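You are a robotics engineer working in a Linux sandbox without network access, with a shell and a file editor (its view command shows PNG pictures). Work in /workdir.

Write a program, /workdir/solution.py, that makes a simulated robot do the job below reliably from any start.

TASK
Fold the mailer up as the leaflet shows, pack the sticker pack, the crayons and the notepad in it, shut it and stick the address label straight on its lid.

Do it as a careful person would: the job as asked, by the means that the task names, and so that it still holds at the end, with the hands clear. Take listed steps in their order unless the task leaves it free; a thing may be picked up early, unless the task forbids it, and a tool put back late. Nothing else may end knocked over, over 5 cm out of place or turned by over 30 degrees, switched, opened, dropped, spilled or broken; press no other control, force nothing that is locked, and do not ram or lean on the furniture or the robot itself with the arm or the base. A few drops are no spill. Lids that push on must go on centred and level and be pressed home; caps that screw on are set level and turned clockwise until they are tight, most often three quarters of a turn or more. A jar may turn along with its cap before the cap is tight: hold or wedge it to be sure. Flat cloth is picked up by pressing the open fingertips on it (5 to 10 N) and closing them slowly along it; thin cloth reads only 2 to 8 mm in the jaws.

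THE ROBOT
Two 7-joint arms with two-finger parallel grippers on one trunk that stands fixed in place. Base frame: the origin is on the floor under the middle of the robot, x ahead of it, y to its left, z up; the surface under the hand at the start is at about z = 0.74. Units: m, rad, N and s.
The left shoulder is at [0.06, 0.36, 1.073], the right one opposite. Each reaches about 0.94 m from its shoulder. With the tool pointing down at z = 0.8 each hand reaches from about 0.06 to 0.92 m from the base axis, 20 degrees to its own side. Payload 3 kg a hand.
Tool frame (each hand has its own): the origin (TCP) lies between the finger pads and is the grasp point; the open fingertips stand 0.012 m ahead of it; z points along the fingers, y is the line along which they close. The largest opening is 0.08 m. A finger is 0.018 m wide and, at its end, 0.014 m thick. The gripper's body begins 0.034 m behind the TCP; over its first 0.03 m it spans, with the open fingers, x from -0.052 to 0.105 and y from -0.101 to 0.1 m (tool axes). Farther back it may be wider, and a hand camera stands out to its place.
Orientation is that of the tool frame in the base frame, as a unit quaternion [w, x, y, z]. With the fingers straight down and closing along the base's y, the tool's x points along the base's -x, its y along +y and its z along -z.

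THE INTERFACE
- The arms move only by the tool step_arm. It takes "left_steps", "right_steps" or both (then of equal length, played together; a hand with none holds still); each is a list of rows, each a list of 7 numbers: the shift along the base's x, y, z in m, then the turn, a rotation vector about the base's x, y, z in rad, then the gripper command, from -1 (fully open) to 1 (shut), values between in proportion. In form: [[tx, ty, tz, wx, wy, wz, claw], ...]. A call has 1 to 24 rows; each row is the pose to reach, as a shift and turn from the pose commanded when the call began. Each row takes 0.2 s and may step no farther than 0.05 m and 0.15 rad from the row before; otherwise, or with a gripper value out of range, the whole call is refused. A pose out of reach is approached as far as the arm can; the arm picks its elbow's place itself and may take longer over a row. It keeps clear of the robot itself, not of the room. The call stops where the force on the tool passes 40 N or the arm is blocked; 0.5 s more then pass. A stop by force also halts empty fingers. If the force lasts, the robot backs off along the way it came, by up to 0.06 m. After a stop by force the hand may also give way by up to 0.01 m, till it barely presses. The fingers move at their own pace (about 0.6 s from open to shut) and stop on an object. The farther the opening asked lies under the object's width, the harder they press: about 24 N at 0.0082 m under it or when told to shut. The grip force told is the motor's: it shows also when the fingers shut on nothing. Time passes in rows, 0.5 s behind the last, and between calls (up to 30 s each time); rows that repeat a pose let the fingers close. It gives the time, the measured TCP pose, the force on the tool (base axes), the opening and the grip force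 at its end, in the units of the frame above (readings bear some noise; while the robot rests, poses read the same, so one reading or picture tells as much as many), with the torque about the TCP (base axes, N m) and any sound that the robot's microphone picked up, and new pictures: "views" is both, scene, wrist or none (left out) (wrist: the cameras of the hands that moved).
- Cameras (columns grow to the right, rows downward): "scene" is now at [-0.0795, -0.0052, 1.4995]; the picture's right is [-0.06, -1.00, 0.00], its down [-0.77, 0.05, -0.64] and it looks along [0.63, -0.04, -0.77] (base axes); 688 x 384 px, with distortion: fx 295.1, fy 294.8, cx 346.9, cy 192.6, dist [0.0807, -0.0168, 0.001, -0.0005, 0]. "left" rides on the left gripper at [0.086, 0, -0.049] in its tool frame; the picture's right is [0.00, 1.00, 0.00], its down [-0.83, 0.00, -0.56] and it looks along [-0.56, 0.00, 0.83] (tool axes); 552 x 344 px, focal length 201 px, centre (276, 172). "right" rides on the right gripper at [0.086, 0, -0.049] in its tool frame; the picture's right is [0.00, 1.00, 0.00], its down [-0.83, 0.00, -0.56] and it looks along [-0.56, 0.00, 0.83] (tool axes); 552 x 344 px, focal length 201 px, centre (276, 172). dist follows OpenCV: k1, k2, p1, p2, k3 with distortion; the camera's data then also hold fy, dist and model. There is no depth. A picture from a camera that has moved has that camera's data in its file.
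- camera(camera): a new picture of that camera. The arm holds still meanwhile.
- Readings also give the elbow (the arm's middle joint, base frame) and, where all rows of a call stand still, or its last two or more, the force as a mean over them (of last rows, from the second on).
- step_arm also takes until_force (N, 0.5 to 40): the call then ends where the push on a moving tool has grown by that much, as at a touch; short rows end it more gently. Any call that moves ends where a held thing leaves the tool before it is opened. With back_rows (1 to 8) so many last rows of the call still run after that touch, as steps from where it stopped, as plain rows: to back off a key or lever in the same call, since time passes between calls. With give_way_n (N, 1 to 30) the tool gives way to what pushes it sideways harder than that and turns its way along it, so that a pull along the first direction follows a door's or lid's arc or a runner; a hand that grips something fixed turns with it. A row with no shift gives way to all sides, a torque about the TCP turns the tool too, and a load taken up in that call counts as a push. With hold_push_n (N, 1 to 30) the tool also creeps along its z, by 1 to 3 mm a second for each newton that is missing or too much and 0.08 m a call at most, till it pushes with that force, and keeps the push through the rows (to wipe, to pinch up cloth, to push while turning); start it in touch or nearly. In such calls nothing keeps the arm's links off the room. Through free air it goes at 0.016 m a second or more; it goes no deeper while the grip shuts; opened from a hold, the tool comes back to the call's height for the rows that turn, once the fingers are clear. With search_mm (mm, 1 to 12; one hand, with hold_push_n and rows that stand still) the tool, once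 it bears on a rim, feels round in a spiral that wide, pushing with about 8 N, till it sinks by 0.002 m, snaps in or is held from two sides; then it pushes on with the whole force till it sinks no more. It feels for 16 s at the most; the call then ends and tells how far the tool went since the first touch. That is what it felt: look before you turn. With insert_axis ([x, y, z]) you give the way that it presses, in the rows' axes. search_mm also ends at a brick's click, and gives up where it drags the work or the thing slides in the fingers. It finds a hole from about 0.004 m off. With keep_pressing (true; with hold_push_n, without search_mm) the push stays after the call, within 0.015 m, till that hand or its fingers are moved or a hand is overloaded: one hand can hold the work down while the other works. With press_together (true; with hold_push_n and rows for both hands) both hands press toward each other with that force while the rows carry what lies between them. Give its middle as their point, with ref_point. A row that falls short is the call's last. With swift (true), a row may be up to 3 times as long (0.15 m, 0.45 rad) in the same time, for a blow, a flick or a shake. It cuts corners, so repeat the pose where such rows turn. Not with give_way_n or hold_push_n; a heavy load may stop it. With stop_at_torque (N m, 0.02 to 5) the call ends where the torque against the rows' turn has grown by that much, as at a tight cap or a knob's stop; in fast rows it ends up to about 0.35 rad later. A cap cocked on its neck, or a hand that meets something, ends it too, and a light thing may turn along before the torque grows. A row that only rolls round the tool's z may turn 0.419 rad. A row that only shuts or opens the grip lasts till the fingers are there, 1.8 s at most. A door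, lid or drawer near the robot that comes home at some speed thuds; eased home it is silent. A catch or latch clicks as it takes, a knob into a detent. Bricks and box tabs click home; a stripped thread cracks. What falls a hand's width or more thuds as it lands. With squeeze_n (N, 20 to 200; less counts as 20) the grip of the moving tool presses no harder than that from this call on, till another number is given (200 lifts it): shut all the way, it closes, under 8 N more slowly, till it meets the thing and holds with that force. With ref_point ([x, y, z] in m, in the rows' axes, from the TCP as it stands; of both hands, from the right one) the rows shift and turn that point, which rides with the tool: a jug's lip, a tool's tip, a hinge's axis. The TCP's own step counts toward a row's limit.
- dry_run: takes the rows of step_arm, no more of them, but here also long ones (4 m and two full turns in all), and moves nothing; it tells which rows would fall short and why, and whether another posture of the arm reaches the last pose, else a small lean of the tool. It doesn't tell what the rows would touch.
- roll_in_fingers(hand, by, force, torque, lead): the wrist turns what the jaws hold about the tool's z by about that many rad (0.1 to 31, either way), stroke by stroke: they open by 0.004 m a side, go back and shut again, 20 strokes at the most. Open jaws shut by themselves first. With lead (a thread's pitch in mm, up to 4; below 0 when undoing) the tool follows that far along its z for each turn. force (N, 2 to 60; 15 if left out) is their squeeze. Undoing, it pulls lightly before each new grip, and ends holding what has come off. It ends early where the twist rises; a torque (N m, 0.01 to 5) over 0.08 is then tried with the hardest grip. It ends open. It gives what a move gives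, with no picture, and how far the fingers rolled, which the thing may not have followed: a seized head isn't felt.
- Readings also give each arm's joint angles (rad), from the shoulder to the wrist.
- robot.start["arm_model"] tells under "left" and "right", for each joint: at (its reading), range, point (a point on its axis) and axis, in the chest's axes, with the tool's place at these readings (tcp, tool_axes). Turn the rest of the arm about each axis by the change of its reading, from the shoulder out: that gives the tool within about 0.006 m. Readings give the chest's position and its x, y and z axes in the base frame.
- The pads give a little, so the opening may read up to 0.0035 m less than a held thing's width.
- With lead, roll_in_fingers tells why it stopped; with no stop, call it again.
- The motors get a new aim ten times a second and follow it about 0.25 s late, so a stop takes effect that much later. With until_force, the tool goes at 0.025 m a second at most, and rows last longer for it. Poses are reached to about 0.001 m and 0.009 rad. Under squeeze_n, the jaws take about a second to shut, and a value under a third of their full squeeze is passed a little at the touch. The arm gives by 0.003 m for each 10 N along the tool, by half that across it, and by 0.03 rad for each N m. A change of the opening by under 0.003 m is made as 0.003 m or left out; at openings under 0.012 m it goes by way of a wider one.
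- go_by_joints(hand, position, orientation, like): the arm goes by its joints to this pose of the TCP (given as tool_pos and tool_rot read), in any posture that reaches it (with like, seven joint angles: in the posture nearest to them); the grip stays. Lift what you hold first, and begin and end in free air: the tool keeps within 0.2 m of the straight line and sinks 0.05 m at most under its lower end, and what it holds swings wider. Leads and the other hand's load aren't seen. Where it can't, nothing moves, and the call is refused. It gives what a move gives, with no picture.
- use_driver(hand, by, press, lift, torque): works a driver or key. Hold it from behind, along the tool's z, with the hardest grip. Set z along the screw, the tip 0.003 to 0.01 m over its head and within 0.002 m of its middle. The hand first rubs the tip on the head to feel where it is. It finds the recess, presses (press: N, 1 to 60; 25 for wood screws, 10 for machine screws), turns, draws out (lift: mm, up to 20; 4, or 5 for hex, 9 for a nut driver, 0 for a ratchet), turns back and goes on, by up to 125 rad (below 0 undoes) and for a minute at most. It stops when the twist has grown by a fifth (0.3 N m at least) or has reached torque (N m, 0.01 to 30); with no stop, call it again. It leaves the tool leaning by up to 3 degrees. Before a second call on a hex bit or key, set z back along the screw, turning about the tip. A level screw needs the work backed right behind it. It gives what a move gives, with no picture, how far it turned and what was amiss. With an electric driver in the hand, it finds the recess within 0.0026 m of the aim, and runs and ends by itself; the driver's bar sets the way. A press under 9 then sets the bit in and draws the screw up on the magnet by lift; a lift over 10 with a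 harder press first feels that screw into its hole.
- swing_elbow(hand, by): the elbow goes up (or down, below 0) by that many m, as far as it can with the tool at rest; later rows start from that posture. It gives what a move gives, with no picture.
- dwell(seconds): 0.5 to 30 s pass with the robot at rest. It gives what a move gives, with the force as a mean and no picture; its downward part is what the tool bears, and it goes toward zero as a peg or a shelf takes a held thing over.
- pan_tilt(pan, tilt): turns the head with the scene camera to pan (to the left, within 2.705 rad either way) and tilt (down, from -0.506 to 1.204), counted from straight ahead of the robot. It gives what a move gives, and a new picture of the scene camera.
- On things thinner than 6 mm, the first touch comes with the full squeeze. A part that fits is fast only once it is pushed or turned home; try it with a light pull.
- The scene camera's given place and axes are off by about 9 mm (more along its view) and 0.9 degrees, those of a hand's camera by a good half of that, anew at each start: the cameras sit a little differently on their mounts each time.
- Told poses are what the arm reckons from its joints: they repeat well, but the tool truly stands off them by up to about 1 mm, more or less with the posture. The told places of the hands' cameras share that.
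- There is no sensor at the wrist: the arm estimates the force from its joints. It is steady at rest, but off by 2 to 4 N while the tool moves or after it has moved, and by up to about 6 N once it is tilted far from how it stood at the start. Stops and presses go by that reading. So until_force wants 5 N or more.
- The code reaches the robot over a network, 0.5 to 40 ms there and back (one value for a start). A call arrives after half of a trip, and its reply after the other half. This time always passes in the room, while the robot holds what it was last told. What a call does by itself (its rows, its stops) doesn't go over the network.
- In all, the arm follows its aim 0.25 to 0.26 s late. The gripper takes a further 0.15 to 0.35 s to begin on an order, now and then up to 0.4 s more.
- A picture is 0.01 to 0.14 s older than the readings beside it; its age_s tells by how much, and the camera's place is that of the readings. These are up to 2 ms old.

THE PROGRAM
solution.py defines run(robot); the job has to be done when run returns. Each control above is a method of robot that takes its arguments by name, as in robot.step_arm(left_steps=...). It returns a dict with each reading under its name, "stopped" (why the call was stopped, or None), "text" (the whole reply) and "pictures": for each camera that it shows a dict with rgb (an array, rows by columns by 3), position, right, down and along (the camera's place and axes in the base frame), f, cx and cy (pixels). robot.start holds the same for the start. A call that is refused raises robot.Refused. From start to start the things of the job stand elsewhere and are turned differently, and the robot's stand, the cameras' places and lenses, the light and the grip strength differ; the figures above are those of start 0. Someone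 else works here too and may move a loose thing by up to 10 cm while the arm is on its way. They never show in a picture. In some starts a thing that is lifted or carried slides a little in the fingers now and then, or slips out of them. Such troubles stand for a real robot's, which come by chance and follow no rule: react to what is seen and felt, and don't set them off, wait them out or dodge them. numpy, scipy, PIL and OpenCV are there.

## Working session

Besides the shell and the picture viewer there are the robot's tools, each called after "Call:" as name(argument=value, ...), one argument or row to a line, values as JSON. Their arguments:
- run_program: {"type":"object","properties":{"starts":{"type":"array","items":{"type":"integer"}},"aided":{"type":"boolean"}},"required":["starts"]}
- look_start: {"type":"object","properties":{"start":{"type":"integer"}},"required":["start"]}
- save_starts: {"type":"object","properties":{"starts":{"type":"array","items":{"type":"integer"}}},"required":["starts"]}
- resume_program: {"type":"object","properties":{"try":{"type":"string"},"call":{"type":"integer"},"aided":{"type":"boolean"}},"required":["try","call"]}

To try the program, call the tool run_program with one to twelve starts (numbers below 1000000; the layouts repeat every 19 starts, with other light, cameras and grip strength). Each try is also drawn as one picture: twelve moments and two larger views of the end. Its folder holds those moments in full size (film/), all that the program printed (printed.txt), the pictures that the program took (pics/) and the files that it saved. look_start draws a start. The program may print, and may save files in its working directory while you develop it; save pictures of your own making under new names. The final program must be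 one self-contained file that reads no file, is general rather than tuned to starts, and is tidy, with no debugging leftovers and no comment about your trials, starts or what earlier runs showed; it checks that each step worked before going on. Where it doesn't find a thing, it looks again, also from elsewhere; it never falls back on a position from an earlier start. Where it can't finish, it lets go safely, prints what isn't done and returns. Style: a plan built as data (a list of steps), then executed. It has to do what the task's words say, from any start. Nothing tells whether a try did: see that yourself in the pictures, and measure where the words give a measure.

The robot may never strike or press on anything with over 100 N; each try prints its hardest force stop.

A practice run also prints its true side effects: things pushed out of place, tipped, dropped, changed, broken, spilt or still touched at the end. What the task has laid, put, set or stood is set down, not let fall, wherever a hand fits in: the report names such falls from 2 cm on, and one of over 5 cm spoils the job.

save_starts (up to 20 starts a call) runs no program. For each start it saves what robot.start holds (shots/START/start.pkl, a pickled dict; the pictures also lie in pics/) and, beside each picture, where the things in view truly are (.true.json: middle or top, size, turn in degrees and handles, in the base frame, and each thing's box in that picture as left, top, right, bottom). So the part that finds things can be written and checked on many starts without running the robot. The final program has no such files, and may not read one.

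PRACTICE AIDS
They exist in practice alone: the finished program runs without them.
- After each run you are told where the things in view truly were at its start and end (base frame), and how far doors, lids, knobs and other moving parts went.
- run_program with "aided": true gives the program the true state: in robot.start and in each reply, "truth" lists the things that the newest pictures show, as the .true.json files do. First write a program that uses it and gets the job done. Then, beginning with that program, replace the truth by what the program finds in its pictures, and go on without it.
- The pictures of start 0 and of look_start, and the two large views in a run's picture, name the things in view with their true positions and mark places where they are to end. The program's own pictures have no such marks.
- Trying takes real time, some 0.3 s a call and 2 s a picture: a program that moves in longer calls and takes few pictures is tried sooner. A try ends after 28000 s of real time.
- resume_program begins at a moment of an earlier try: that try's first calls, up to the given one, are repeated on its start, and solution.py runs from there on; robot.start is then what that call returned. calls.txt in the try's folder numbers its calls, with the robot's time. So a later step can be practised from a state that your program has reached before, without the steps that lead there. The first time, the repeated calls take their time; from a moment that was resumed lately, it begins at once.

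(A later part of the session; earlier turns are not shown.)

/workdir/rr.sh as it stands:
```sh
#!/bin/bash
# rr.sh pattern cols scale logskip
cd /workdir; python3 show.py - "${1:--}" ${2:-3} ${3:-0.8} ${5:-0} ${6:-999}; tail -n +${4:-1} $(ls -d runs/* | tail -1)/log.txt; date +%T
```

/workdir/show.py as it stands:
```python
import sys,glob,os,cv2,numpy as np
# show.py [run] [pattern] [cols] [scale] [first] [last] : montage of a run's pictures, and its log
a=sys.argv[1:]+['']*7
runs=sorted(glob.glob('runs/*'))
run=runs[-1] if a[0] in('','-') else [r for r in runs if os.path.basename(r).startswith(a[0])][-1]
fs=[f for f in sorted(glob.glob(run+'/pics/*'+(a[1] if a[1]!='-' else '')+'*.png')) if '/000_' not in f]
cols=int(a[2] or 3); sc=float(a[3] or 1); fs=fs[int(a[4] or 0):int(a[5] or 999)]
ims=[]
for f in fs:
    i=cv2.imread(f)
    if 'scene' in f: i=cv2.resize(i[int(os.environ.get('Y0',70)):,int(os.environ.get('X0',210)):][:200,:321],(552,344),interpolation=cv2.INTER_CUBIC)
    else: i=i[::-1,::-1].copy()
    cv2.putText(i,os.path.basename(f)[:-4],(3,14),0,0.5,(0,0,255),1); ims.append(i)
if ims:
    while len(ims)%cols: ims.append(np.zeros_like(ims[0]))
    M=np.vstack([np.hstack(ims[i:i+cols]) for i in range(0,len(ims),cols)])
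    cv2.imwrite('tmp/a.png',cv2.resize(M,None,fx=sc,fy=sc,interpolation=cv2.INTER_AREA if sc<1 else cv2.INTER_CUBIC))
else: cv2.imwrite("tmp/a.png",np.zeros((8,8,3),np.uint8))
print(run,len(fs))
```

Call:
resume_program(
  try="049_start0",
  call=310,
  aided=true,
)

```text
start 0: the program crashed; ended at 530 s after 36 calls; force stops 4, the hardest at 45 N; side effects: note pack is still touched; picture: runs/050_start0/film.png
truly, at the start (base frame, m): mailer middle [0.471, -0.109, 0.741], turned -103.0 degrees; sticker pack middle [0.639, 0.254, 0.752], turned -17.0 degrees; mailer inside top [0.475, -0.11, 0.743], turned -103.0 degrees; crayons middle [0.662, 0.329, 0.753], turned -15.0 degrees; notepad middle [0.616, 0.176, 0.752], turned -18.0 degrees; address label middle [0.531, -0.439, 0.815], turned -89.0 degrees; order tray middle [0.64, 0.255, 0.745], turned -17.0 degrees; mailer left inner wall middle [0.516, 0.078, 0.741], turned to 0.0 degrees (shut 90.0, open 0.0); mailer right wall top middle [0.434, -0.264, 0.741], turned to 0.0 degrees (shut 90.0, open 0.0); mailer right outer wall middle [0.441, -0.233, 0.741], turned to -0.0 degrees (shut 90.0, open 0.0); mailer right back ear middle [0.527, -0.247, 0.741], turned to 0.0 degrees (shut 90.0, open 0.0); mailer right inner wall middle [0.426, -0.295, 0.741], turned to 0.0 degrees (shut 90.0, open 0.0); mailer left wall top middle [0.508, 0.047, 0.741], turned to 0.0 degrees (shut 90.0, open 0.0); mailer right front ear middle [0.358, -0.206, 0.741], turned to -0.0 degrees (shut 90.0, open 0.0); mailer right lid wing middle [0.616, -0.255, 0.741], turned to 0.0 degrees (shut 90.0, open 0.0); label feeder middle [0.572, -0.438, 0.777], turned -89.0 degrees
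truly, at the end (base frame, m): mailer middle [0.52, 0.021, 0.741], turned -108.0 degrees; sticker pack middle [0.534, 0.057, 0.751], turned -16.0 degrees; mailer inside top [0.524, 0.02, 0.743], turned -108.0 degrees; crayons middle [0.513, -0.023, 0.752], turned -19.0 degrees; notepad middle [0.466, 0.045, 0.807], turned 13.0 degrees; address label middle [0.531, -0.439, 0.815], turned -89.0 degrees; mailer front wall middle [0.465, 0.039, 0.77], turned to 90.9 degrees (shut 90.0, open 0.0); mailer left wall top middle [0.549, 0.112, 0.799], turned to 91.6 degrees (shut 90.0, open 0.0); mailer left inner wall middle [0.548, 0.109, 0.771], turned to 87.7 degrees (shut 90.0, open 0.0); mailer left outer wall middle [0.55, 0.115, 0.771], turned to 89.5 degrees (shut 90.0, open 0.0); mailer lid middle [0.574, 0.004, 0.857], turned to 6.2 degrees (shut 90.0, open 0.0); mailer back wall middle [0.577, 0.003, 0.771], turned to 88.4 degrees (shut 90.0, open 0.0); mailer right front ear middle [0.428, -0.076, 0.769], turned to -0.8 degrees (shut 90.0, open 0.0); mailer left back ear middle [0.581, 0.102, 0.77], turned to 89.5 degrees (shut 90.0, open 0.0); mailer right lid wing middle [0.527, -0.084, 0.857], turned to 56.4 degrees (shut 90.0, open 0.0); mailer left lid wing middle [0.607, 0.107, 0.858], turned to -1.5 degrees (shut 90.0, open 0.0)
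truly, parts that move: mailer left inner wall turns from 90 (shut) to 0 (open) degrees: 0 at the start, 0 to 109.4 on the way, 87.7 at the end; mailer right wall top turns from 90 (shut) to 0 (open) degrees: 0 at the start, -0.3 to 0 on the way, -0.1 at the end; mailer right outer wall turns from 90 (shut) to 0 (open) degrees: -0 at the start, -0 to 0.4 on the way, 0.1 at the end; mailer right back ear turns from 90 (shut) to 0 (open) degrees: 0 at the start, -0.9 to 0 on the way, -0.8 at the end; mailer right inner wall turns from 90 (shut) to 0 (open) degrees: 0 at the start, 0 to 0.3 on the way, 0.2 at the end; mailer left wall top turns from 90 (shut) to 0 (open) degrees: 0 at the start, 0 to 96 on the way, 91.6 at the end; mailer right front ear turns from 90 (shut) to 0 (open) degrees: -0 at the start, -0.9 to -0 on the way, -0.8 at the end; mailer right lid wing turns from 90 (shut) to 0 (open) degrees: 0 at the start, 0 to 116.4 on the way, 56.4 at the end
Traceback (most recent call last):
  File "solution.py", line 673, in run
    j.pick_item(item(j.T[n]),w); j.log(j.state()); j.lay_item(x,z,w)
                                                   ~~~~~~~~~~^^^^^^^
  File "solution.py", line 574, in lay_item
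    arms.go("left", at(x, 0, 62), at(x, 2, height), pace=8)
    ~~~~~~~^^^^^^^^^^^^^^^^^^^^^^^^^^^^^^^^^^^^^^^^^^^^^^^^
  File "solution.py", line 229, in go
    return self.move({hand: list(poses)}, **options)
           ~~~~~~~~~^^^^^^^^^^^^^^^^^^^^^^^^^^^^^^^^
  File "solution.py", line 208, in move
    raise Trouble("a move was stopped: " + self.reply["stopped"])
<run_path>.Trouble: a move was stopped: stopped in row 6 (left hand): the force on the tool passed its limit at 40 N (the readings are from after the stop); the commanded pose is now the measured one
```

```bash
cd /workdir && ./rr.sh - 6 0.46
```

```text
runs/050_start0 8
  #312 locate: bw~87 [mailer [-4  5  1] yaw 12 tilt 0] LWT=92 RLW=59 LOW=90 LBE=90 LIW=87 | l -328,-35,191 F -0,-2,-1 o0 e36 | r 332,-47,190 F 1,1,-1 o0 e36 emax 0.00
l -202,214,96 F -0,-1,-1 o49 e33 | r 318,-121,190 F 0,1,1 o0 e36
  #319 over: [mailer [ 2 -7  1] yaw 3 tilt 0] [sticker pack [-40  -5  80] yaw 90 tilt 0] LWT=92 L=9 LIW=87 LOW=90 LFE=90 BW=88 FW=89 RLW=59 | l -40,-4,79 F -0,-0,1 o49 e25 | r 318,-121,190 F -0,-0,-0 o0 e36 emax 0.34
  #323 laid: [mailer [-4 -5  1] yaw 1 tilt 0] [sticker pack [-43   2  11] yaw 90 tilt 0] LWT=92 FW=89 L=9 LIW=87 LOW=90 BW=89 RLW=59 | l -40,-45,109 F -1,0,0 o58 e27 | r 318,-120,190 F -0,0,-1 o0 e36 emax 0.27
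l -271,253,98 F -1,1,-2 o45 e35 | r 318,-121,190 F -0,1,-1 o0 e36
  #332 over: [mailer [-4 -5  1] yaw 1 tilt 0] [crayons [40 -3 79] yaw 90 tilt 0] RLW=58 L=9 FW=89 BW=89 LWT=92 | l 40,-4,80 F -1,1,0 o45 e22 | r 318,-121,190 F 0,1,-0 o0 e36 emax 0.36
  #336 laid: [mailer [-4 -4  1] yaw 1 tilt 0] [crayons [41  3 12] yaw 90 tilt 0] RLW=56 FW=89 L=8 BW=89 LWT=92 LIW=87 | l 40,-45,109 F -1,-1,-1 o54 e23 | r 318,-121,190 F 0,1,-0 o0 e36 emax 0.23
l -125,169,95 F -1,-2,-1 o49 e29 | r 318,-121,190 F -1,1,-0 o0 e36
  #345 over: [mailer [-5 46  1] yaw -31 tilt 0] [notepad [-40  -5  77] yaw 90 tilt 1] FW=89 LWT=92 L=6 LIW=87 LOW=90 BW=88 RLW=56 LLW=-2 | l -40,-4,80 F 1,-0,-2 o49 e25 | r 318,-121,190 F 2,0,-0 o0 e36 emax 0.36
346 t=530 l -39,0,64 F -0,-1,0 o50 e23 | r 318,-121,190 F 1,-1,-1 o0 e36 stopped in row 6 (left hand): the force on the tool passed its limit a 
14:44:26
```

View /workdir/tmp/a.png

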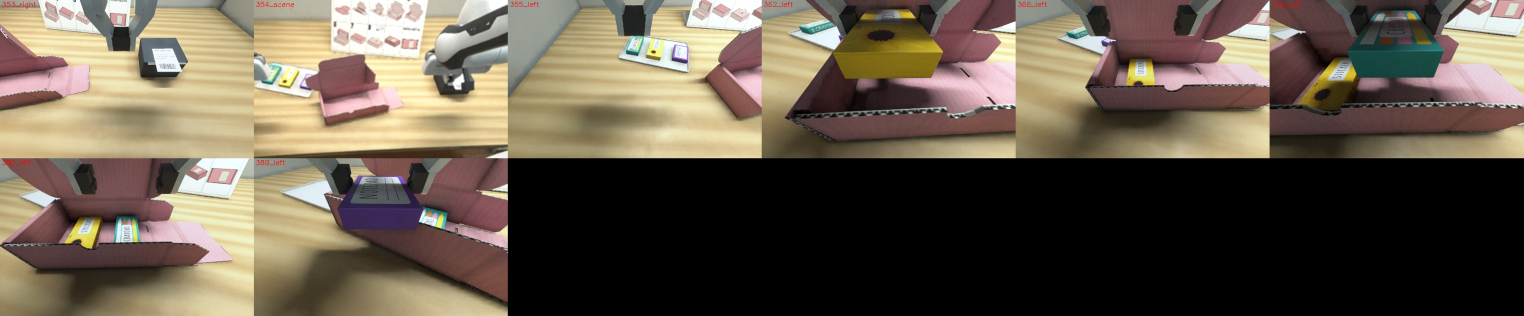

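```bash
cd /workdir && wc -l runs/049_start0/calls.txt runs/050_start0/calls.txt; paste runs/049_start0/calls.txt runs/050_start0/calls.txt | awk '{d=$2-$6; if (d-last>0.05||d-last<-0.05||NF>8) print; last=d}' | head -50; ls runs/050_start0 runs/050_start0/film
```

```text
  310 runs/049_start0/calls.txt
  346 runs/050_start0/calls.txt
  656 total
225 368.8 s step_arm	225 369.0 s step_arm
227 371.3 s step_arm	227 371.4 s step_arm
228 372.4 s step_arm	228 372.6 s step_arm
230 375.4 s step_arm	230 375.8 s step_arm
231 376.6 s step_arm	231 376.9 s step_arm
232 378.3 s go_by_joints	232 378.7 s go_by_joints
236 381.6 s step_arm	236 382.1 s step_arm
237 382.9 s step_arm	237 383.2 s step_arm
240 387.8 s step_arm	240 387.9 s step_arm
241 388.7 s step_arm	241 388.9 s step_arm
248 397.4 s step_arm	248 397.5 s step_arm
249 398.9 s step_arm	249 399.4 s step_arm
250 400.0 s step_arm	250 401.0 s step_arm
252 403.4 s step_arm	252 404.0 s step_arm
254 406.2 s step_arm	254 406.7 s step_arm
255 406.2 s camera	255 406.8 s camera
256 408.2 s step_arm	256 408.7 s step_arm
258 412.8 s camera	258 413.2 s camera
261 417.6 s step_arm	261 417.6 s step_arm
262 418.9 s step_arm	262 419.0 s step_arm
264 421.1 s step_arm	264 421.3 s step_arm
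265 422.4 s step_arm	265 422.4 s step_arm
266 423.5 s step_arm	266 424.5 s step_arm
269 426.9 s go_by_joints	269 427.6 s go_by_joints
274 432.5 s step_arm	274 433.1 s step_arm
275 434.2 s step_arm	275 434.6 s step_arm
278 437.3 s step_arm	278 437.5 s step_arm
280 440.3 s step_arm	280 440.6 s step_arm
282 446.6 s step_arm	282 446.8 s step_arm
288 456.6 s step_arm	288 456.9 s step_arm
289 458.4 s step_arm	289 458.6 s step_arm
295 464.3 s step_arm	295 464.6 s step_arm
299 468.6 s step_arm	299 468.7 s step_arm
300 470.9 s step_arm	300 470.8 s step_arm
301 472.4 s step_arm	301 472.1 s step_arm
302 473.7 s step_arm	302 473.2 s step_arm
303 474.8 s step_arm	303 474.4 s step_arm
304 476.1 s step_arm	304 475.5 s step_arm
307 479.2 s go_by_joints	307 478.7 s go_by_joints
309 479.3 s camera	309 478.7 s camera
	311 478.7 s camera
	312 478.8 s camera
	313 480.7 s step_arm
	314 482.2 s step_arm
	315 483.9 s step_arm
	316 485.4 s step_arm
	317 487.1 s step_arm
	318 489.4 s step_arm
	320 491.7 s step_arm
	321 493.0 s step_arm
runs/050_start0:
calls.txt
film
film.png
log.txt
pics
printed.txt
solution.py

runs/050_start0/film:
00_308s.png
01_325s.png
02_343s.png
03_361s.png
04_381s.png
05_401s.png
06_422s.png
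07_447s.png
08_471s.png
09_479s.png
10_505s.png
11_530s.png
```

View /workdir/runs/050_start0/film.png

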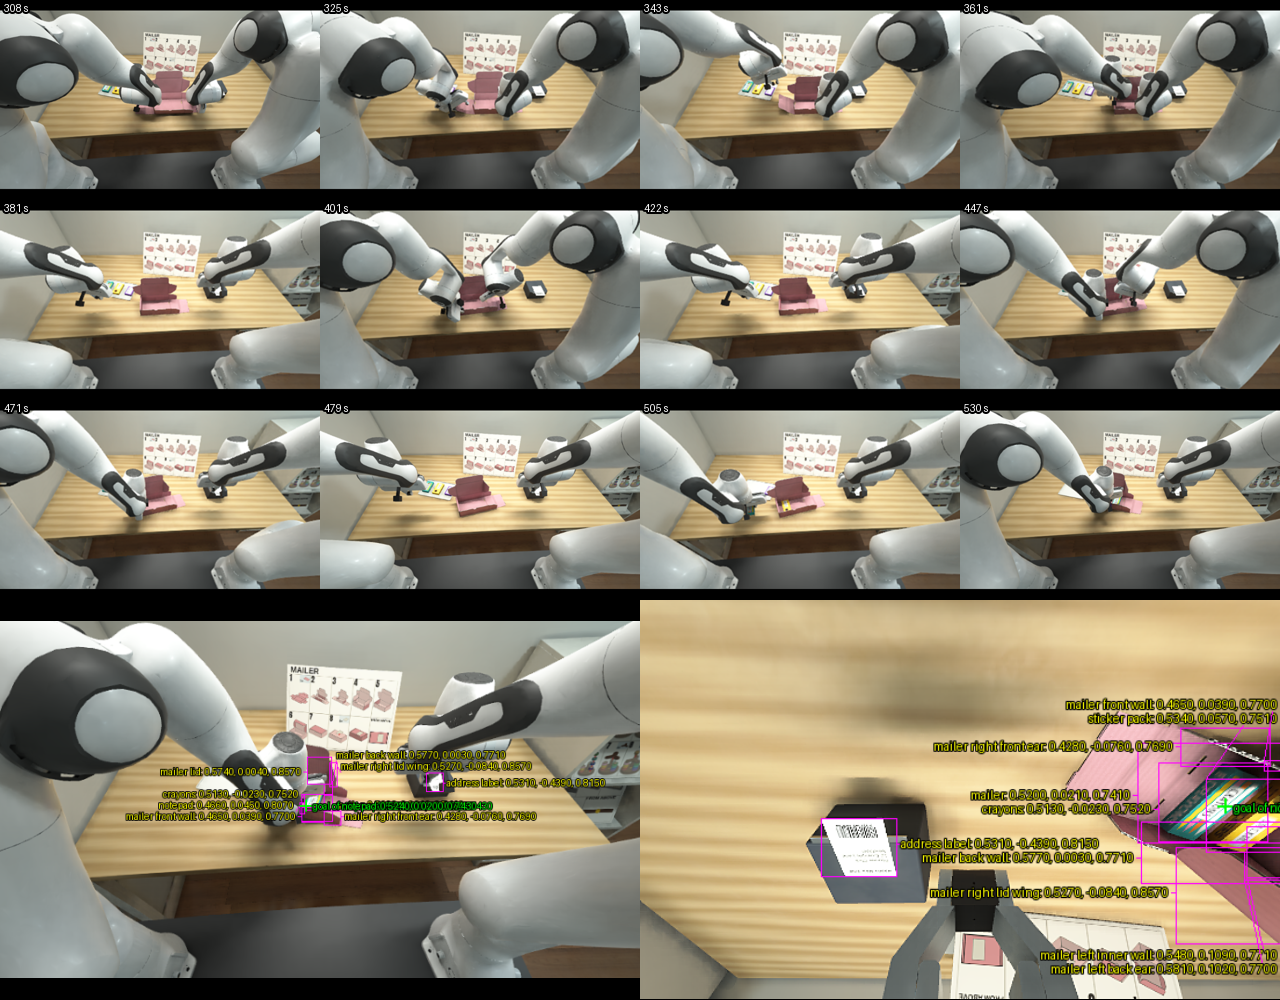

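```bash
cd /workdir && ls runs/050_start0/pics | tr '\n' ' ' | cut -c1-600; echo; ls runs/049_start0/film; python3 - <<'E'
import cv2,numpy as np,glob
A=sorted(glob.glob('runs/049_start0/film/*'));B=sorted(glob.glob('runs/050_start0/film/*'))
print(cv2.imread(B[0]).shape)
ims=[cv2.imread(f) for f in B[3:9]]
h,w=ims[0].shape[:2]
ims=[cv2.resize(i[int(h*.15):int(h*.75),int(w*.2):int(w*.8)],(640,int(640*h/w))) for i in ims]
cv2.imwrite('tmp/a.png',np.vstack([np.hstack(ims[:2]),np.hstack(ims[2:4]),np.hstack(ims[4:])]))
E
```

```text
353_right.json 353_right.png 354_scene.json 354_scene.png 355_left.json 355_left.png 362_left.json 362_left.png 366_left.json 366_left.png 376_left.json 376_left.png 380_left.json 380_left.png 389_left.json 389_left.png 

00_246s.png
01_275s.png
02_308s.png
03_330s.png
04_338s.png
05_367s.png
06_379s.png
07_403s.png
08_413s.png
09_427s.png
10_471s.png
11_479s.png
(400, 640, 3)
```

View /workdir/tmp/a.png

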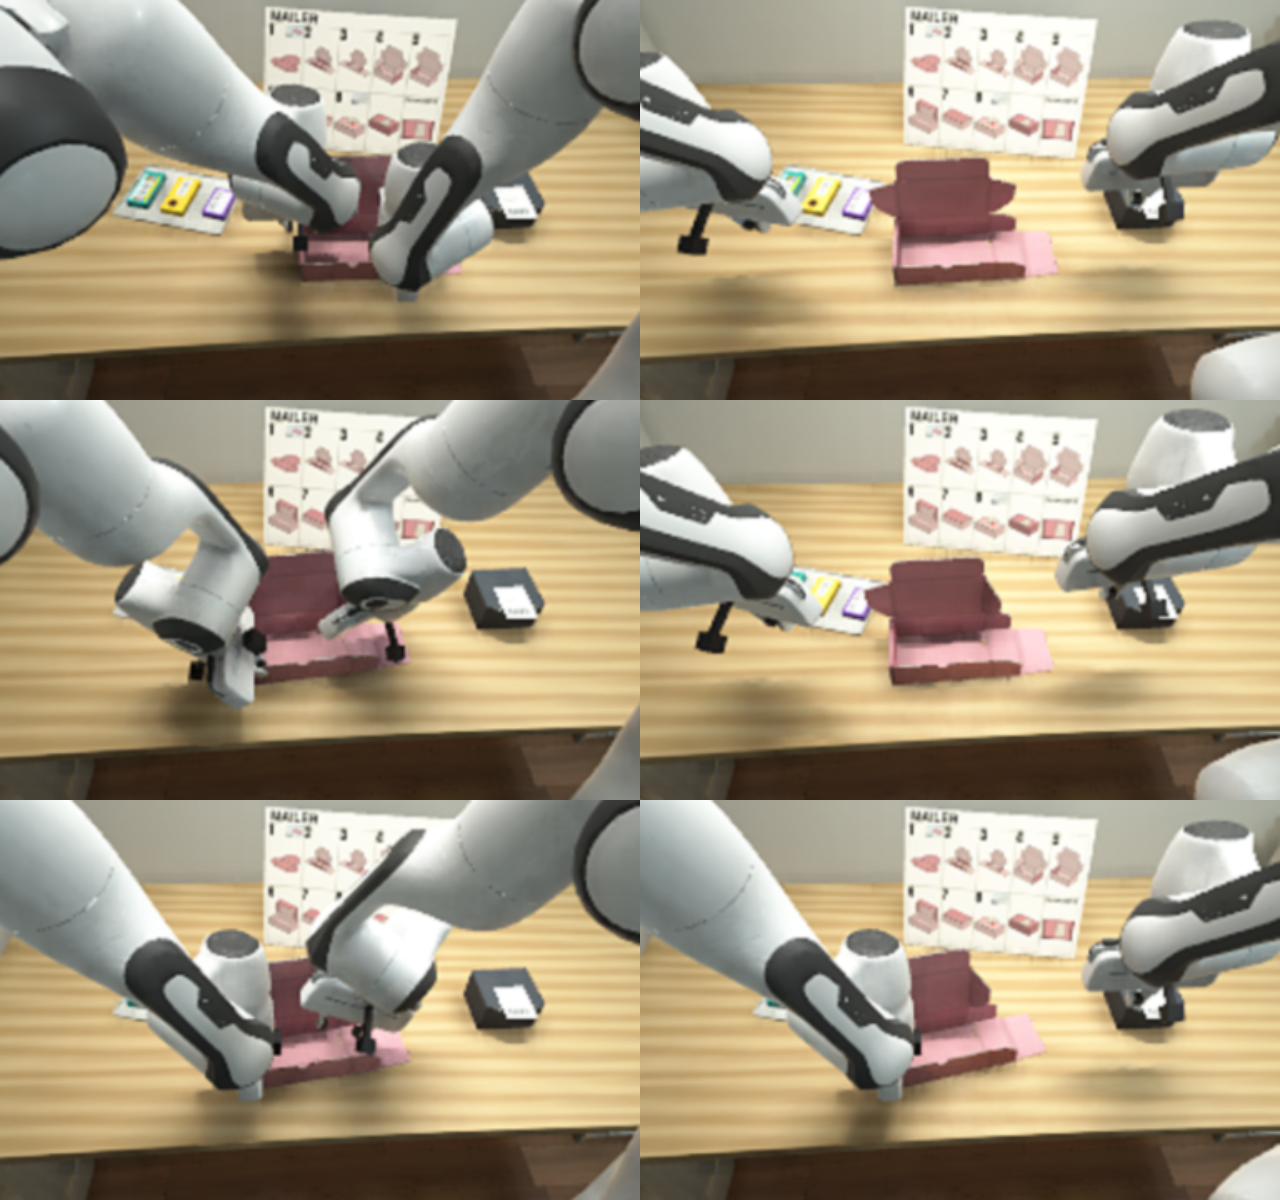

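```bash
cd /workdir && cat viz.py | head -60; cat shots/3/pics/000_scene.json; python3 - <<'E'
import pickle,json,glob
for s in range(19):
    st=pickle.load(open(f'/workdir/shots/{s}/start.pkl','rb'))
    T={t['name']:t for f in glob.glob(f'/workdir/shots/{s}/pics/*.true.json') for t in json.load(open(f))['things']}
    print(s,T['mailer']['foot_top_z'],st['left_tool_pos'],st['right_tool_pos'],st['head pan, tilt'],[(c,p['rgb'].shape[:2],round(p['f']),p.get('model'),p.get('dist') and p['dist'][:2]) for c,p in st['pictures'].items() if c!='right'])
print(st.keys(), st['pictures']['scene'].keys())
E
python3 - <<'E'
import cv2,numpy as np
L=[cv2.resize(cv2.imread(f'/workdir/shots/{s}/pics/000_scene.png'),(400,223),interpolation=cv2.INTER_AREA) for s in range(19)]; L.append(L[0]*0)
cv2.imwrite('/workdir/tmp/a.png',np.vstack([np.hstack(L[i:i+4]) for i in range(0,20,4)]))
E
```

```text
import cv2, json, numpy as np
def loadpic(base):
    c=json.load(open(base+'.json')); c={k:(np.array(v) if isinstance(v,list) else v) for k,v in c.items()}
    c['rgb']=cv2.imread(base+'.png')[:,:,::-1].copy(); return c
def project(c,P):
    d=np.asarray(P,float)-c['position']; z=d@c['along']; x=d@c['right']/z; y=d@c['down']/z
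    if 'dist' in c:
        k1,k2,p1,p2,k3=c['dist']; r=x*x+y*y; g=1+k1*r+k2*r*r+k3*r**3
        x,y=x*g+2*p1*x*y+p2*(r+2*x*x), y*g+p1*(r+2*y*y)+2*p2*x*y
    return np.stack([c['cx']+c['f']*x, c['cy']+c.get('fy',c['f'])*y],-1)
def rectify(c,o,yaw,xr,yr,res,z):
    xs=np.arange(xr[0],xr[1],res); ys=np.arange(yr[1],yr[0],-res)
    X,Y=np.meshgrid(xs,ys); ca,sa=np.cos(yaw),np.sin(yaw)
    P=np.stack([o[0]+ca*X-sa*Y,o[1]+sa*X+ca*Y,np.full_like(X,z)],-1)
    uv=project(c,P).astype(np.float32)
    return cv2.remap(c['rgb'],uv[...,0],uv[...,1],cv2.INTER_CUBIC)
def ray(c,uv):
    uv=np.asarray(uv,float); x=(uv[...,0]-c['cx'])/c['f']; y=(uv[...,1]-c['cy'])/c.get('fy',c['f'])
    if 'dist' in c:
        k1,k2,p1,p2,k3=c['dist']; x0,y0=x,y
        for _ in range(8):
            r=x*x+y*y; g=1+k1*r+k2*r*r+k3*r**3
            x,y=(x0-2*p1*x*y-p2*(r+2*x*x))/g,(y0-p1*(r+2*y*y)-2*p2*x*y)/g
    return x[...,None]*c['right']+y[...,None]*c['down']+c['along']
def back(c,uv,z):
    d=ray(c,uv); return c['position']+d*((z-c['position'][2])/d[...,2])[...,None]
{"position": [-0.0799, -0.0032, 1.4989], "right": [-0.0381, -0.9993, 0.0], "down": [-0.7764, 0.0296, -0.6295], "along": [0.6291, -0.024, -0.777], "f": 260.3, "cx": 346.9, "cy": 192.6, "fy": 260.1, "dist": [0.0807, -0.0168, 0.001, -0.0005, 0], "model": "radial", "age_s": 0.036}Traceback (most recent call last):
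  File "<stdin>", line 5, in <module>
ValueError: The truth value of an array with more than one element is ambiguous. Use a.any() or a.all()
```

View /workdir/tmp/a.png

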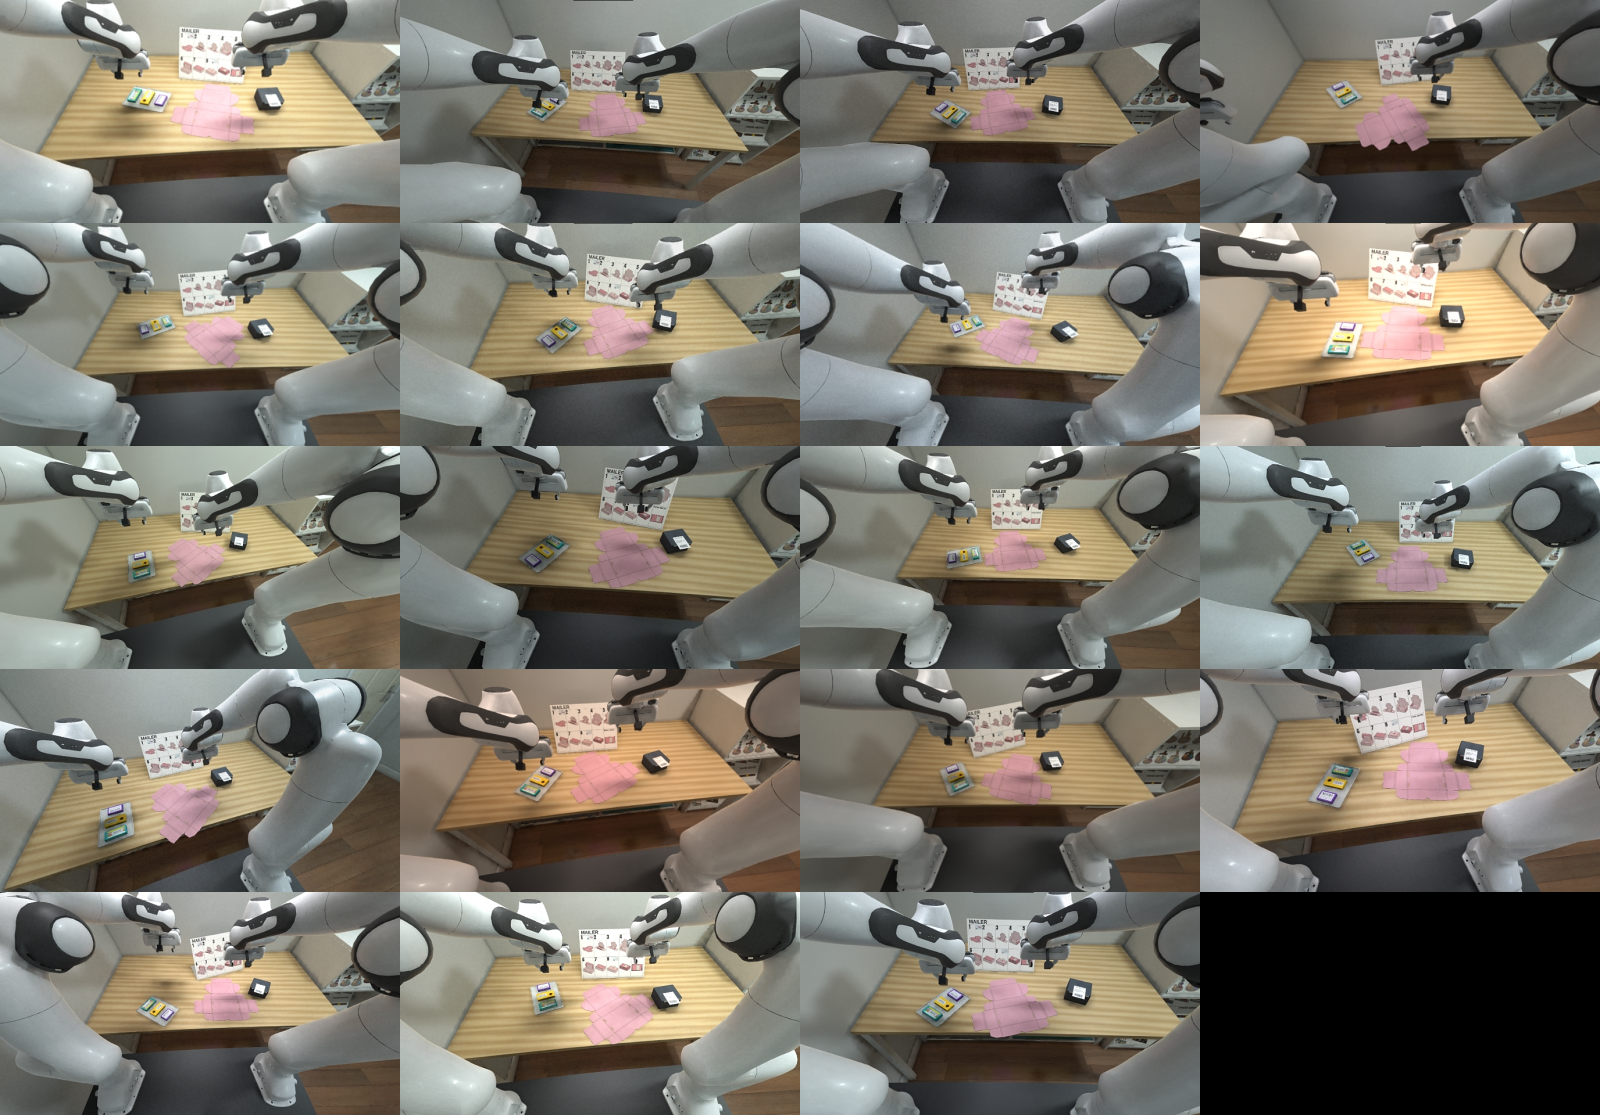

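```bash
cd /workdir; ls; ls tmp | head -100; wc -l src/*.py *.py; cat build.sh; cat src/a_core.py
```

```text
__pycache__
build.sh
dev.py
edge_probe.py
harness.py
model.py
offline.py
pics
rr.sh
runs
shots
show.py
solution.py
src
start0
tmp
tools_montage.py
viz.py
a.png
b.png
e.py
foot.pkl
foot.py
lay.py
m1.png
m2.png
o1.py
o2.py
outline.py
p.py
plan.py
t.py
t2.py
t3.py
t4.py
t5.py
wall.py
  246 src/a_core.py
   55 src/b_model.py
  317 src/d_ops.py
  102 dev.py
   18 edge_probe.py
   47 harness.py
  139 model.py
   43 offline.py
   19 show.py
  675 solution.py
   14 tools_montage.py
   26 viz.py
 1701 total
#!/bin/bash
# build.sh probe.py : sources + harness + a practice run()
cd /workdir; cat src/a_core.py src/b_model.py $(ls src/c_*.py 2>/dev/null) src/d_*.py harness.py $1 > solution.py; python3 -m py_compile solution.py
"""Fold a mailer from its flat blank, pack it, shut it and label it."""
from collections import namedtuple

import cv2
import numpy as np
from scipy.optimize import least_squares
from scipy.spatial.transform import Rotation

HANDS = ("left", "right")
OTHER = {"left": "right", "right": "left"}
SIDE = {"left": -1, "right": 1}
UP = np.array([0.0, 0.0, 1.0])
FINGERTIP = 12.0            # mm ahead of the TCP
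WIDEST = 80.0               # mm between the open pads
GIVE = 0.3                  # mm that an arm yields for each newton
TWIST_FROM = {"left": -250.0, "right": -110.0}   # where each wrist's full turn begins, degrees
ELBOW_ROOM = {"left": 0.44, "right": 0.5}        # m that an elbow may stand out to its side
ELBOW_SWING = 15.0          # degrees that an elbow may swing in toward the other arm

Pose = namedtuple("Pose", "place axes gap")


class Trouble(Exception):
    """A step did not come out as it should."""


# ---------------------------------------------------------------- geometry

def turn(axis, degrees):
    axis = np.asarray(axis, float)
    return Rotation.from_rotvec(axis / np.linalg.norm(axis) * np.radians(degrees)).as_matrix()


def heading(degrees):
    return np.array([np.cos(np.radians(degrees)), np.sin(np.radians(degrees)), 0.0])


def wrap(degrees, period=360.0):
    return (degrees + period / 2) % period - period / 2


def angle_between(axes_a, axes_b):
    return np.linalg.norm(Rotation.from_matrix(axes_b @ axes_a.T).as_rotvec())


def attitude(camera, lean=0.0, toward=0.0):
    """Tool axes: fingers down, camera to the given side, then the hand leant over by `lean`."""
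    return turn(heading(toward + 90), lean) @ turn(UP, camera) @ np.diag([1.0, -1.0, -1.0])


def tilt_and_twist(hand, axes):
    """Splits tool axes into a lean and a twist that lies in this wrist's range."""
    normal = np.cross(-UP, axes[:, 2])
    size = np.linalg.norm(normal)
    tilt = normal / size * np.arctan2(size, -axes[2, 2]) if size > 1e-9 else np.zeros(3)
    camera = Rotation.from_rotvec(-tilt).apply(axes[:, 0])
    twist = np.degrees(np.arctan2(camera[1], camera[0])) - 180
    return tilt, (twist - TWIST_FROM[hand]) % 360 + TWIST_FROM[hand]


def between(hand, start, end, share):
    """The pose that share of the way from start to end, never through the wrist's dead angle."""
    (tilt_a, twist_a), (tilt_b, twist_b) = (tilt_and_twist(hand, p.axes) for p in (start, end))
    tilt = Rotation.from_rotvec(tilt_a + (tilt_b - tilt_a) * share).as_matrix()
    return Pose(start.place + (end.place - start.place) * share,
                tilt @ attitude(180 + twist_a + (twist_b - twist_a) * share),
                start.gap + (end.gap - start.gap) * share)


class Frame:
    """Millimetre coordinates on the table. With side -1, X is mirrored: one recipe serves both hands."""

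    def __init__(self, origin, yaw, side=1):
        self.origin, self.yaw, self.side = np.array(origin, float), float(yaw), side
        self.axes = turn(UP, yaw) @ np.diag([side, 1.0, 1.0])

    def of(self, hand):
        """The same frame with X running out to that hand's side."""
        return Frame(self.origin, self.yaw, SIDE[hand])

    def world(self, point):
        return self.origin + np.asarray(point, float) @ self.axes.T / 1000

    def local(self, point):
        return (np.asarray(point, float) - self.origin) @ self.axes * 1000

    def pose(self, at, axes, gap=0.0, point=(0.0, 0.0, FINGERTIP)):
        """The pose that brings `point` of the tool (mm, tool axes) to `at`."""
        place = self.world(np.asarray(at, float) - axes @ np.asarray(point, float))
        return Pose(place, self.axes @ axes @ np.diag([1.0, self.side, 1.0]), float(gap))


def shifted(pose, millimetres):
    return pose._replace(place=pose.place + np.asarray(millimetres) / 1000)


def raised(pose, millimetres):
    return shifted(pose, UP * millimetres)


def drawn_back(pose, millimetres):
    return shifted(pose, -pose.axes[:, 2] * millimetres)


def opened(pose, gap):
    return pose._replace(gap=float(gap))


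def leading_corner(axes, direction, gap=0.0):
    """The point of the fingertips (tool axes) that lies farthest in a direction."""
    along = np.asarray(direction, float) @ axes
    soft = np.clip(along[:2] / 0.25, -1, 1)
    return np.array([9.0 * soft[0], (14.0 + gap / 2) * soft[1], FINGERTIP])


# ---------------------------------------------------------------- arms

class Chain:
    """An arm's joints, for choosing its posture."""

    def __init__(self, hand, model, chest):
        self.side = SIDE[hand]
        self.at, self.range, self.axes = (np.array(model[key]) for key in ("at", "range", "axis"))
        self.points = np.array([*model["point"], model["tcp"]]) + chest
        self.tool = Rotation.from_matrix(np.transpose(model["tool_axes"])).as_matrix()

    def links(self, joints):
        """A point on each joint's axis and the TCP, the joints' axes, and the tool's axes."""
        points, axes, tool = self.points.copy(), self.axes.copy(), self.tool
        for k, change in enumerate(joints - self.at):
            rotation = turn(axes[k], np.degrees(change))
            points[k:], axes[k:] = (points[k:] - points[k]) @ rotation.T + points[k], axes[k:] @ rotation.T
            tool = rotation @ tool
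        return points, axes, tool

    def swing(self, joints):
        """How many degrees the elbow stands outward of its highest place."""
        shoulder, elbow, wrist = self.links(joints)[0][[1, 3, 5]]
        outward = np.cross(wrist - shoulder, UP)
        upward = np.cross(outward, wrist - shoulder) / np.linalg.norm(wrist - shoulder)
        return np.degrees(np.arctan2(self.side * (elbow - shoulder) @ outward, (elbow - shoulder) @ upward))

    def solve(self, pose, near, swing):
        """Joint angles for a pose, starting from `near`, with the elbow at about that swing."""
        def misses(joints):
            points, _, tool = self.links(joints)
            twist = Rotation.from_matrix(pose.axes @ tool.T).as_rotvec()
            return [*(pose.place - points[-1]), *(0.3 * twist), 1e-4 * (self.swing(joints) - swing)]
        return least_squares(misses, near, bounds=(self.range[:, 0] + 0.2, self.range[:, 1] - 0.2), max_nfev=40).x


class Arms:
    """Moves the hands through lists of poses and keeps the latest readings."""

    def __init__(self, robot):
        self.robot, self.reply = robot, robot.start
        self.aim = {hand: self.measured(hand) for hand in HANDS}
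        self.chains = {hand: Chain(hand, robot.start["arm_model"][hand], robot.start["chest position"])
                       for hand in HANDS}

    def measured(self, hand):
        axes = Rotation.from_quat(np.roll(self.reply[hand + "_tool_rot"], -1)).as_matrix()
        return Pose(np.array(self.reply[hand + "_tool_pos"]), axes, min(self.opening(hand), WIDEST))

    def opening(self, hand):
        return max(0.0, 1000 * self.reply[hand + "_opening"])

    def force(self, hand):
        return np.array(self.reply[hand + "_wrist_force"])

    def tip(self, hand):
        pose = self.measured(hand)
        return pose.place + pose.axes[:, 2] * FINGERTIP / 1000

    def take_measured(self, hand):
        self.aim[hand] = opened(self.measured(hand), self.aim[hand].gap)

    def _rows(self, routes, pace, swing):
        rows = {hand: [self.aim[hand]] for hand in routes}
        for leg in range(max(map(len, routes.values()))):
            ends = {hand: (rows[hand][-1], route[min(leg, len(route) - 1)]) for hand, route in routes.items()}
            count = 1
            for hand, (start, end) in ends.items():
                samples = [between(hand, start, end, share).axes for share in np.linspace(0, 1, 9)]
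                angle = 8 * max(angle_between(a, b) for a, b in zip(samples, samples[1:]))
                length = 1000 * np.linalg.norm(end.place - start.place)
                count = max(count, int(np.ceil(max(length / pace, angle / swing) - 1e-6)))
            for hand, (start, end) in ends.items():
                rows[hand] += [between(hand, start, end, (k + 1) / count) for k in range(count)]
        return {hand: poses[1:] for hand, poses in rows.items()}

    def move(self, routes, pace=40.0, swing=0.13, rest=0, may_stop=False, **options):
        """Plays each hand's list of poses, at most `pace` mm a row. Tells whether it ran to the end."""
        rows = self._rows(routes, pace, swing)
        rows = {hand: poses + poses[-1:] * rest for hand, poses in rows.items()}
        while any(rows.values()):
            count = min(self._rows_in_call(hand, poses) for hand, poses in rows.items())
            part = {hand: poses[:count] for hand, poses in rows.items()}
            rows = {hand: poses[count:] for hand, poses in rows.items()}
            steps = {hand + "_steps": [self._step(hand, pose) for pose in poses] for hand, poses in part.items()}
            self.reply = self.robot.step_arm(**steps, **options)
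            self.aim.update({hand: poses[-1] for hand, poses in part.items()})
            if self.reply["stopped"]:
                for hand in HANDS:
                    self.take_measured(hand)
                if may_stop:
                    return False
                raise Trouble("a move was stopped: " + self.reply["stopped"])
            for hand in part:
                if np.linalg.norm(self.measured(hand).place - self.aim[hand].place) > 0.02:
                    self.take_measured(hand)
                    raise Trouble(f"the {hand} hand fell short of its aim")
                strayed = self.chains[hand].swing(np.array(self.reply[hand + "_joint angles"])) < -ELBOW_SWING
                if strayed or abs(self.reply[hand + "_elbow"][1]) > ELBOW_ROOM[hand]:
                    self.reply = self.robot.swing_elbow(hand=hand, by=0.1)
        return True

    def _rows_in_call(self, hand, poses):
        """An elbow wanders as the hand turns, so a call ends once the hand has turned some way."""
        turned = [angle_between(self.aim[hand].axes, pose.axes) for pose in poses[:24]]
        return next((k for k, angle in enumerate(turned) if angle > max(0.45, turned[0])), len(turned))

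    def _step(self, hand, pose):
        aim = self.aim[hand]
        rotation = Rotation.from_matrix(pose.axes @ aim.axes.T).as_rotvec()
        return [float(v) for v in (*(pose.place - aim.place), *rotation, np.clip(1 - 2 * pose.gap / WIDEST, -1, 1))]

    def go(self, hand, *poses, **options):
        return self.move({hand: list(poses)}, **options)

    def grip(self, hand, gap, **options):
        """Opens or shuts the fingers where they stand and gives the opening that they reach."""
        self.go(hand, opened(self.aim[hand], gap), rest=2, **options)
        return self.opening(hand)

    def take_posture(self, hand, joints, pose=None):
        """Goes by the joints to a pose, by default the present one, in the posture nearest to `joints`."""
        aim = self.aim[hand] = opened(pose or self.aim[hand], self.aim[hand].gap)
        orientation = np.roll(Rotation.from_matrix(aim.axes).as_quat(), 1)
        self.reply = self.robot.go_by_joints(hand=hand, position=aim.place.tolist(),
                                             orientation=orientation.tolist(), like=list(joints))

    def wait(self, seconds):
        while seconds > 0:
            self.reply = self.robot.dwell(seconds=float(np.clip(seconds, 0.5, 30)))
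            seconds -= 30
```

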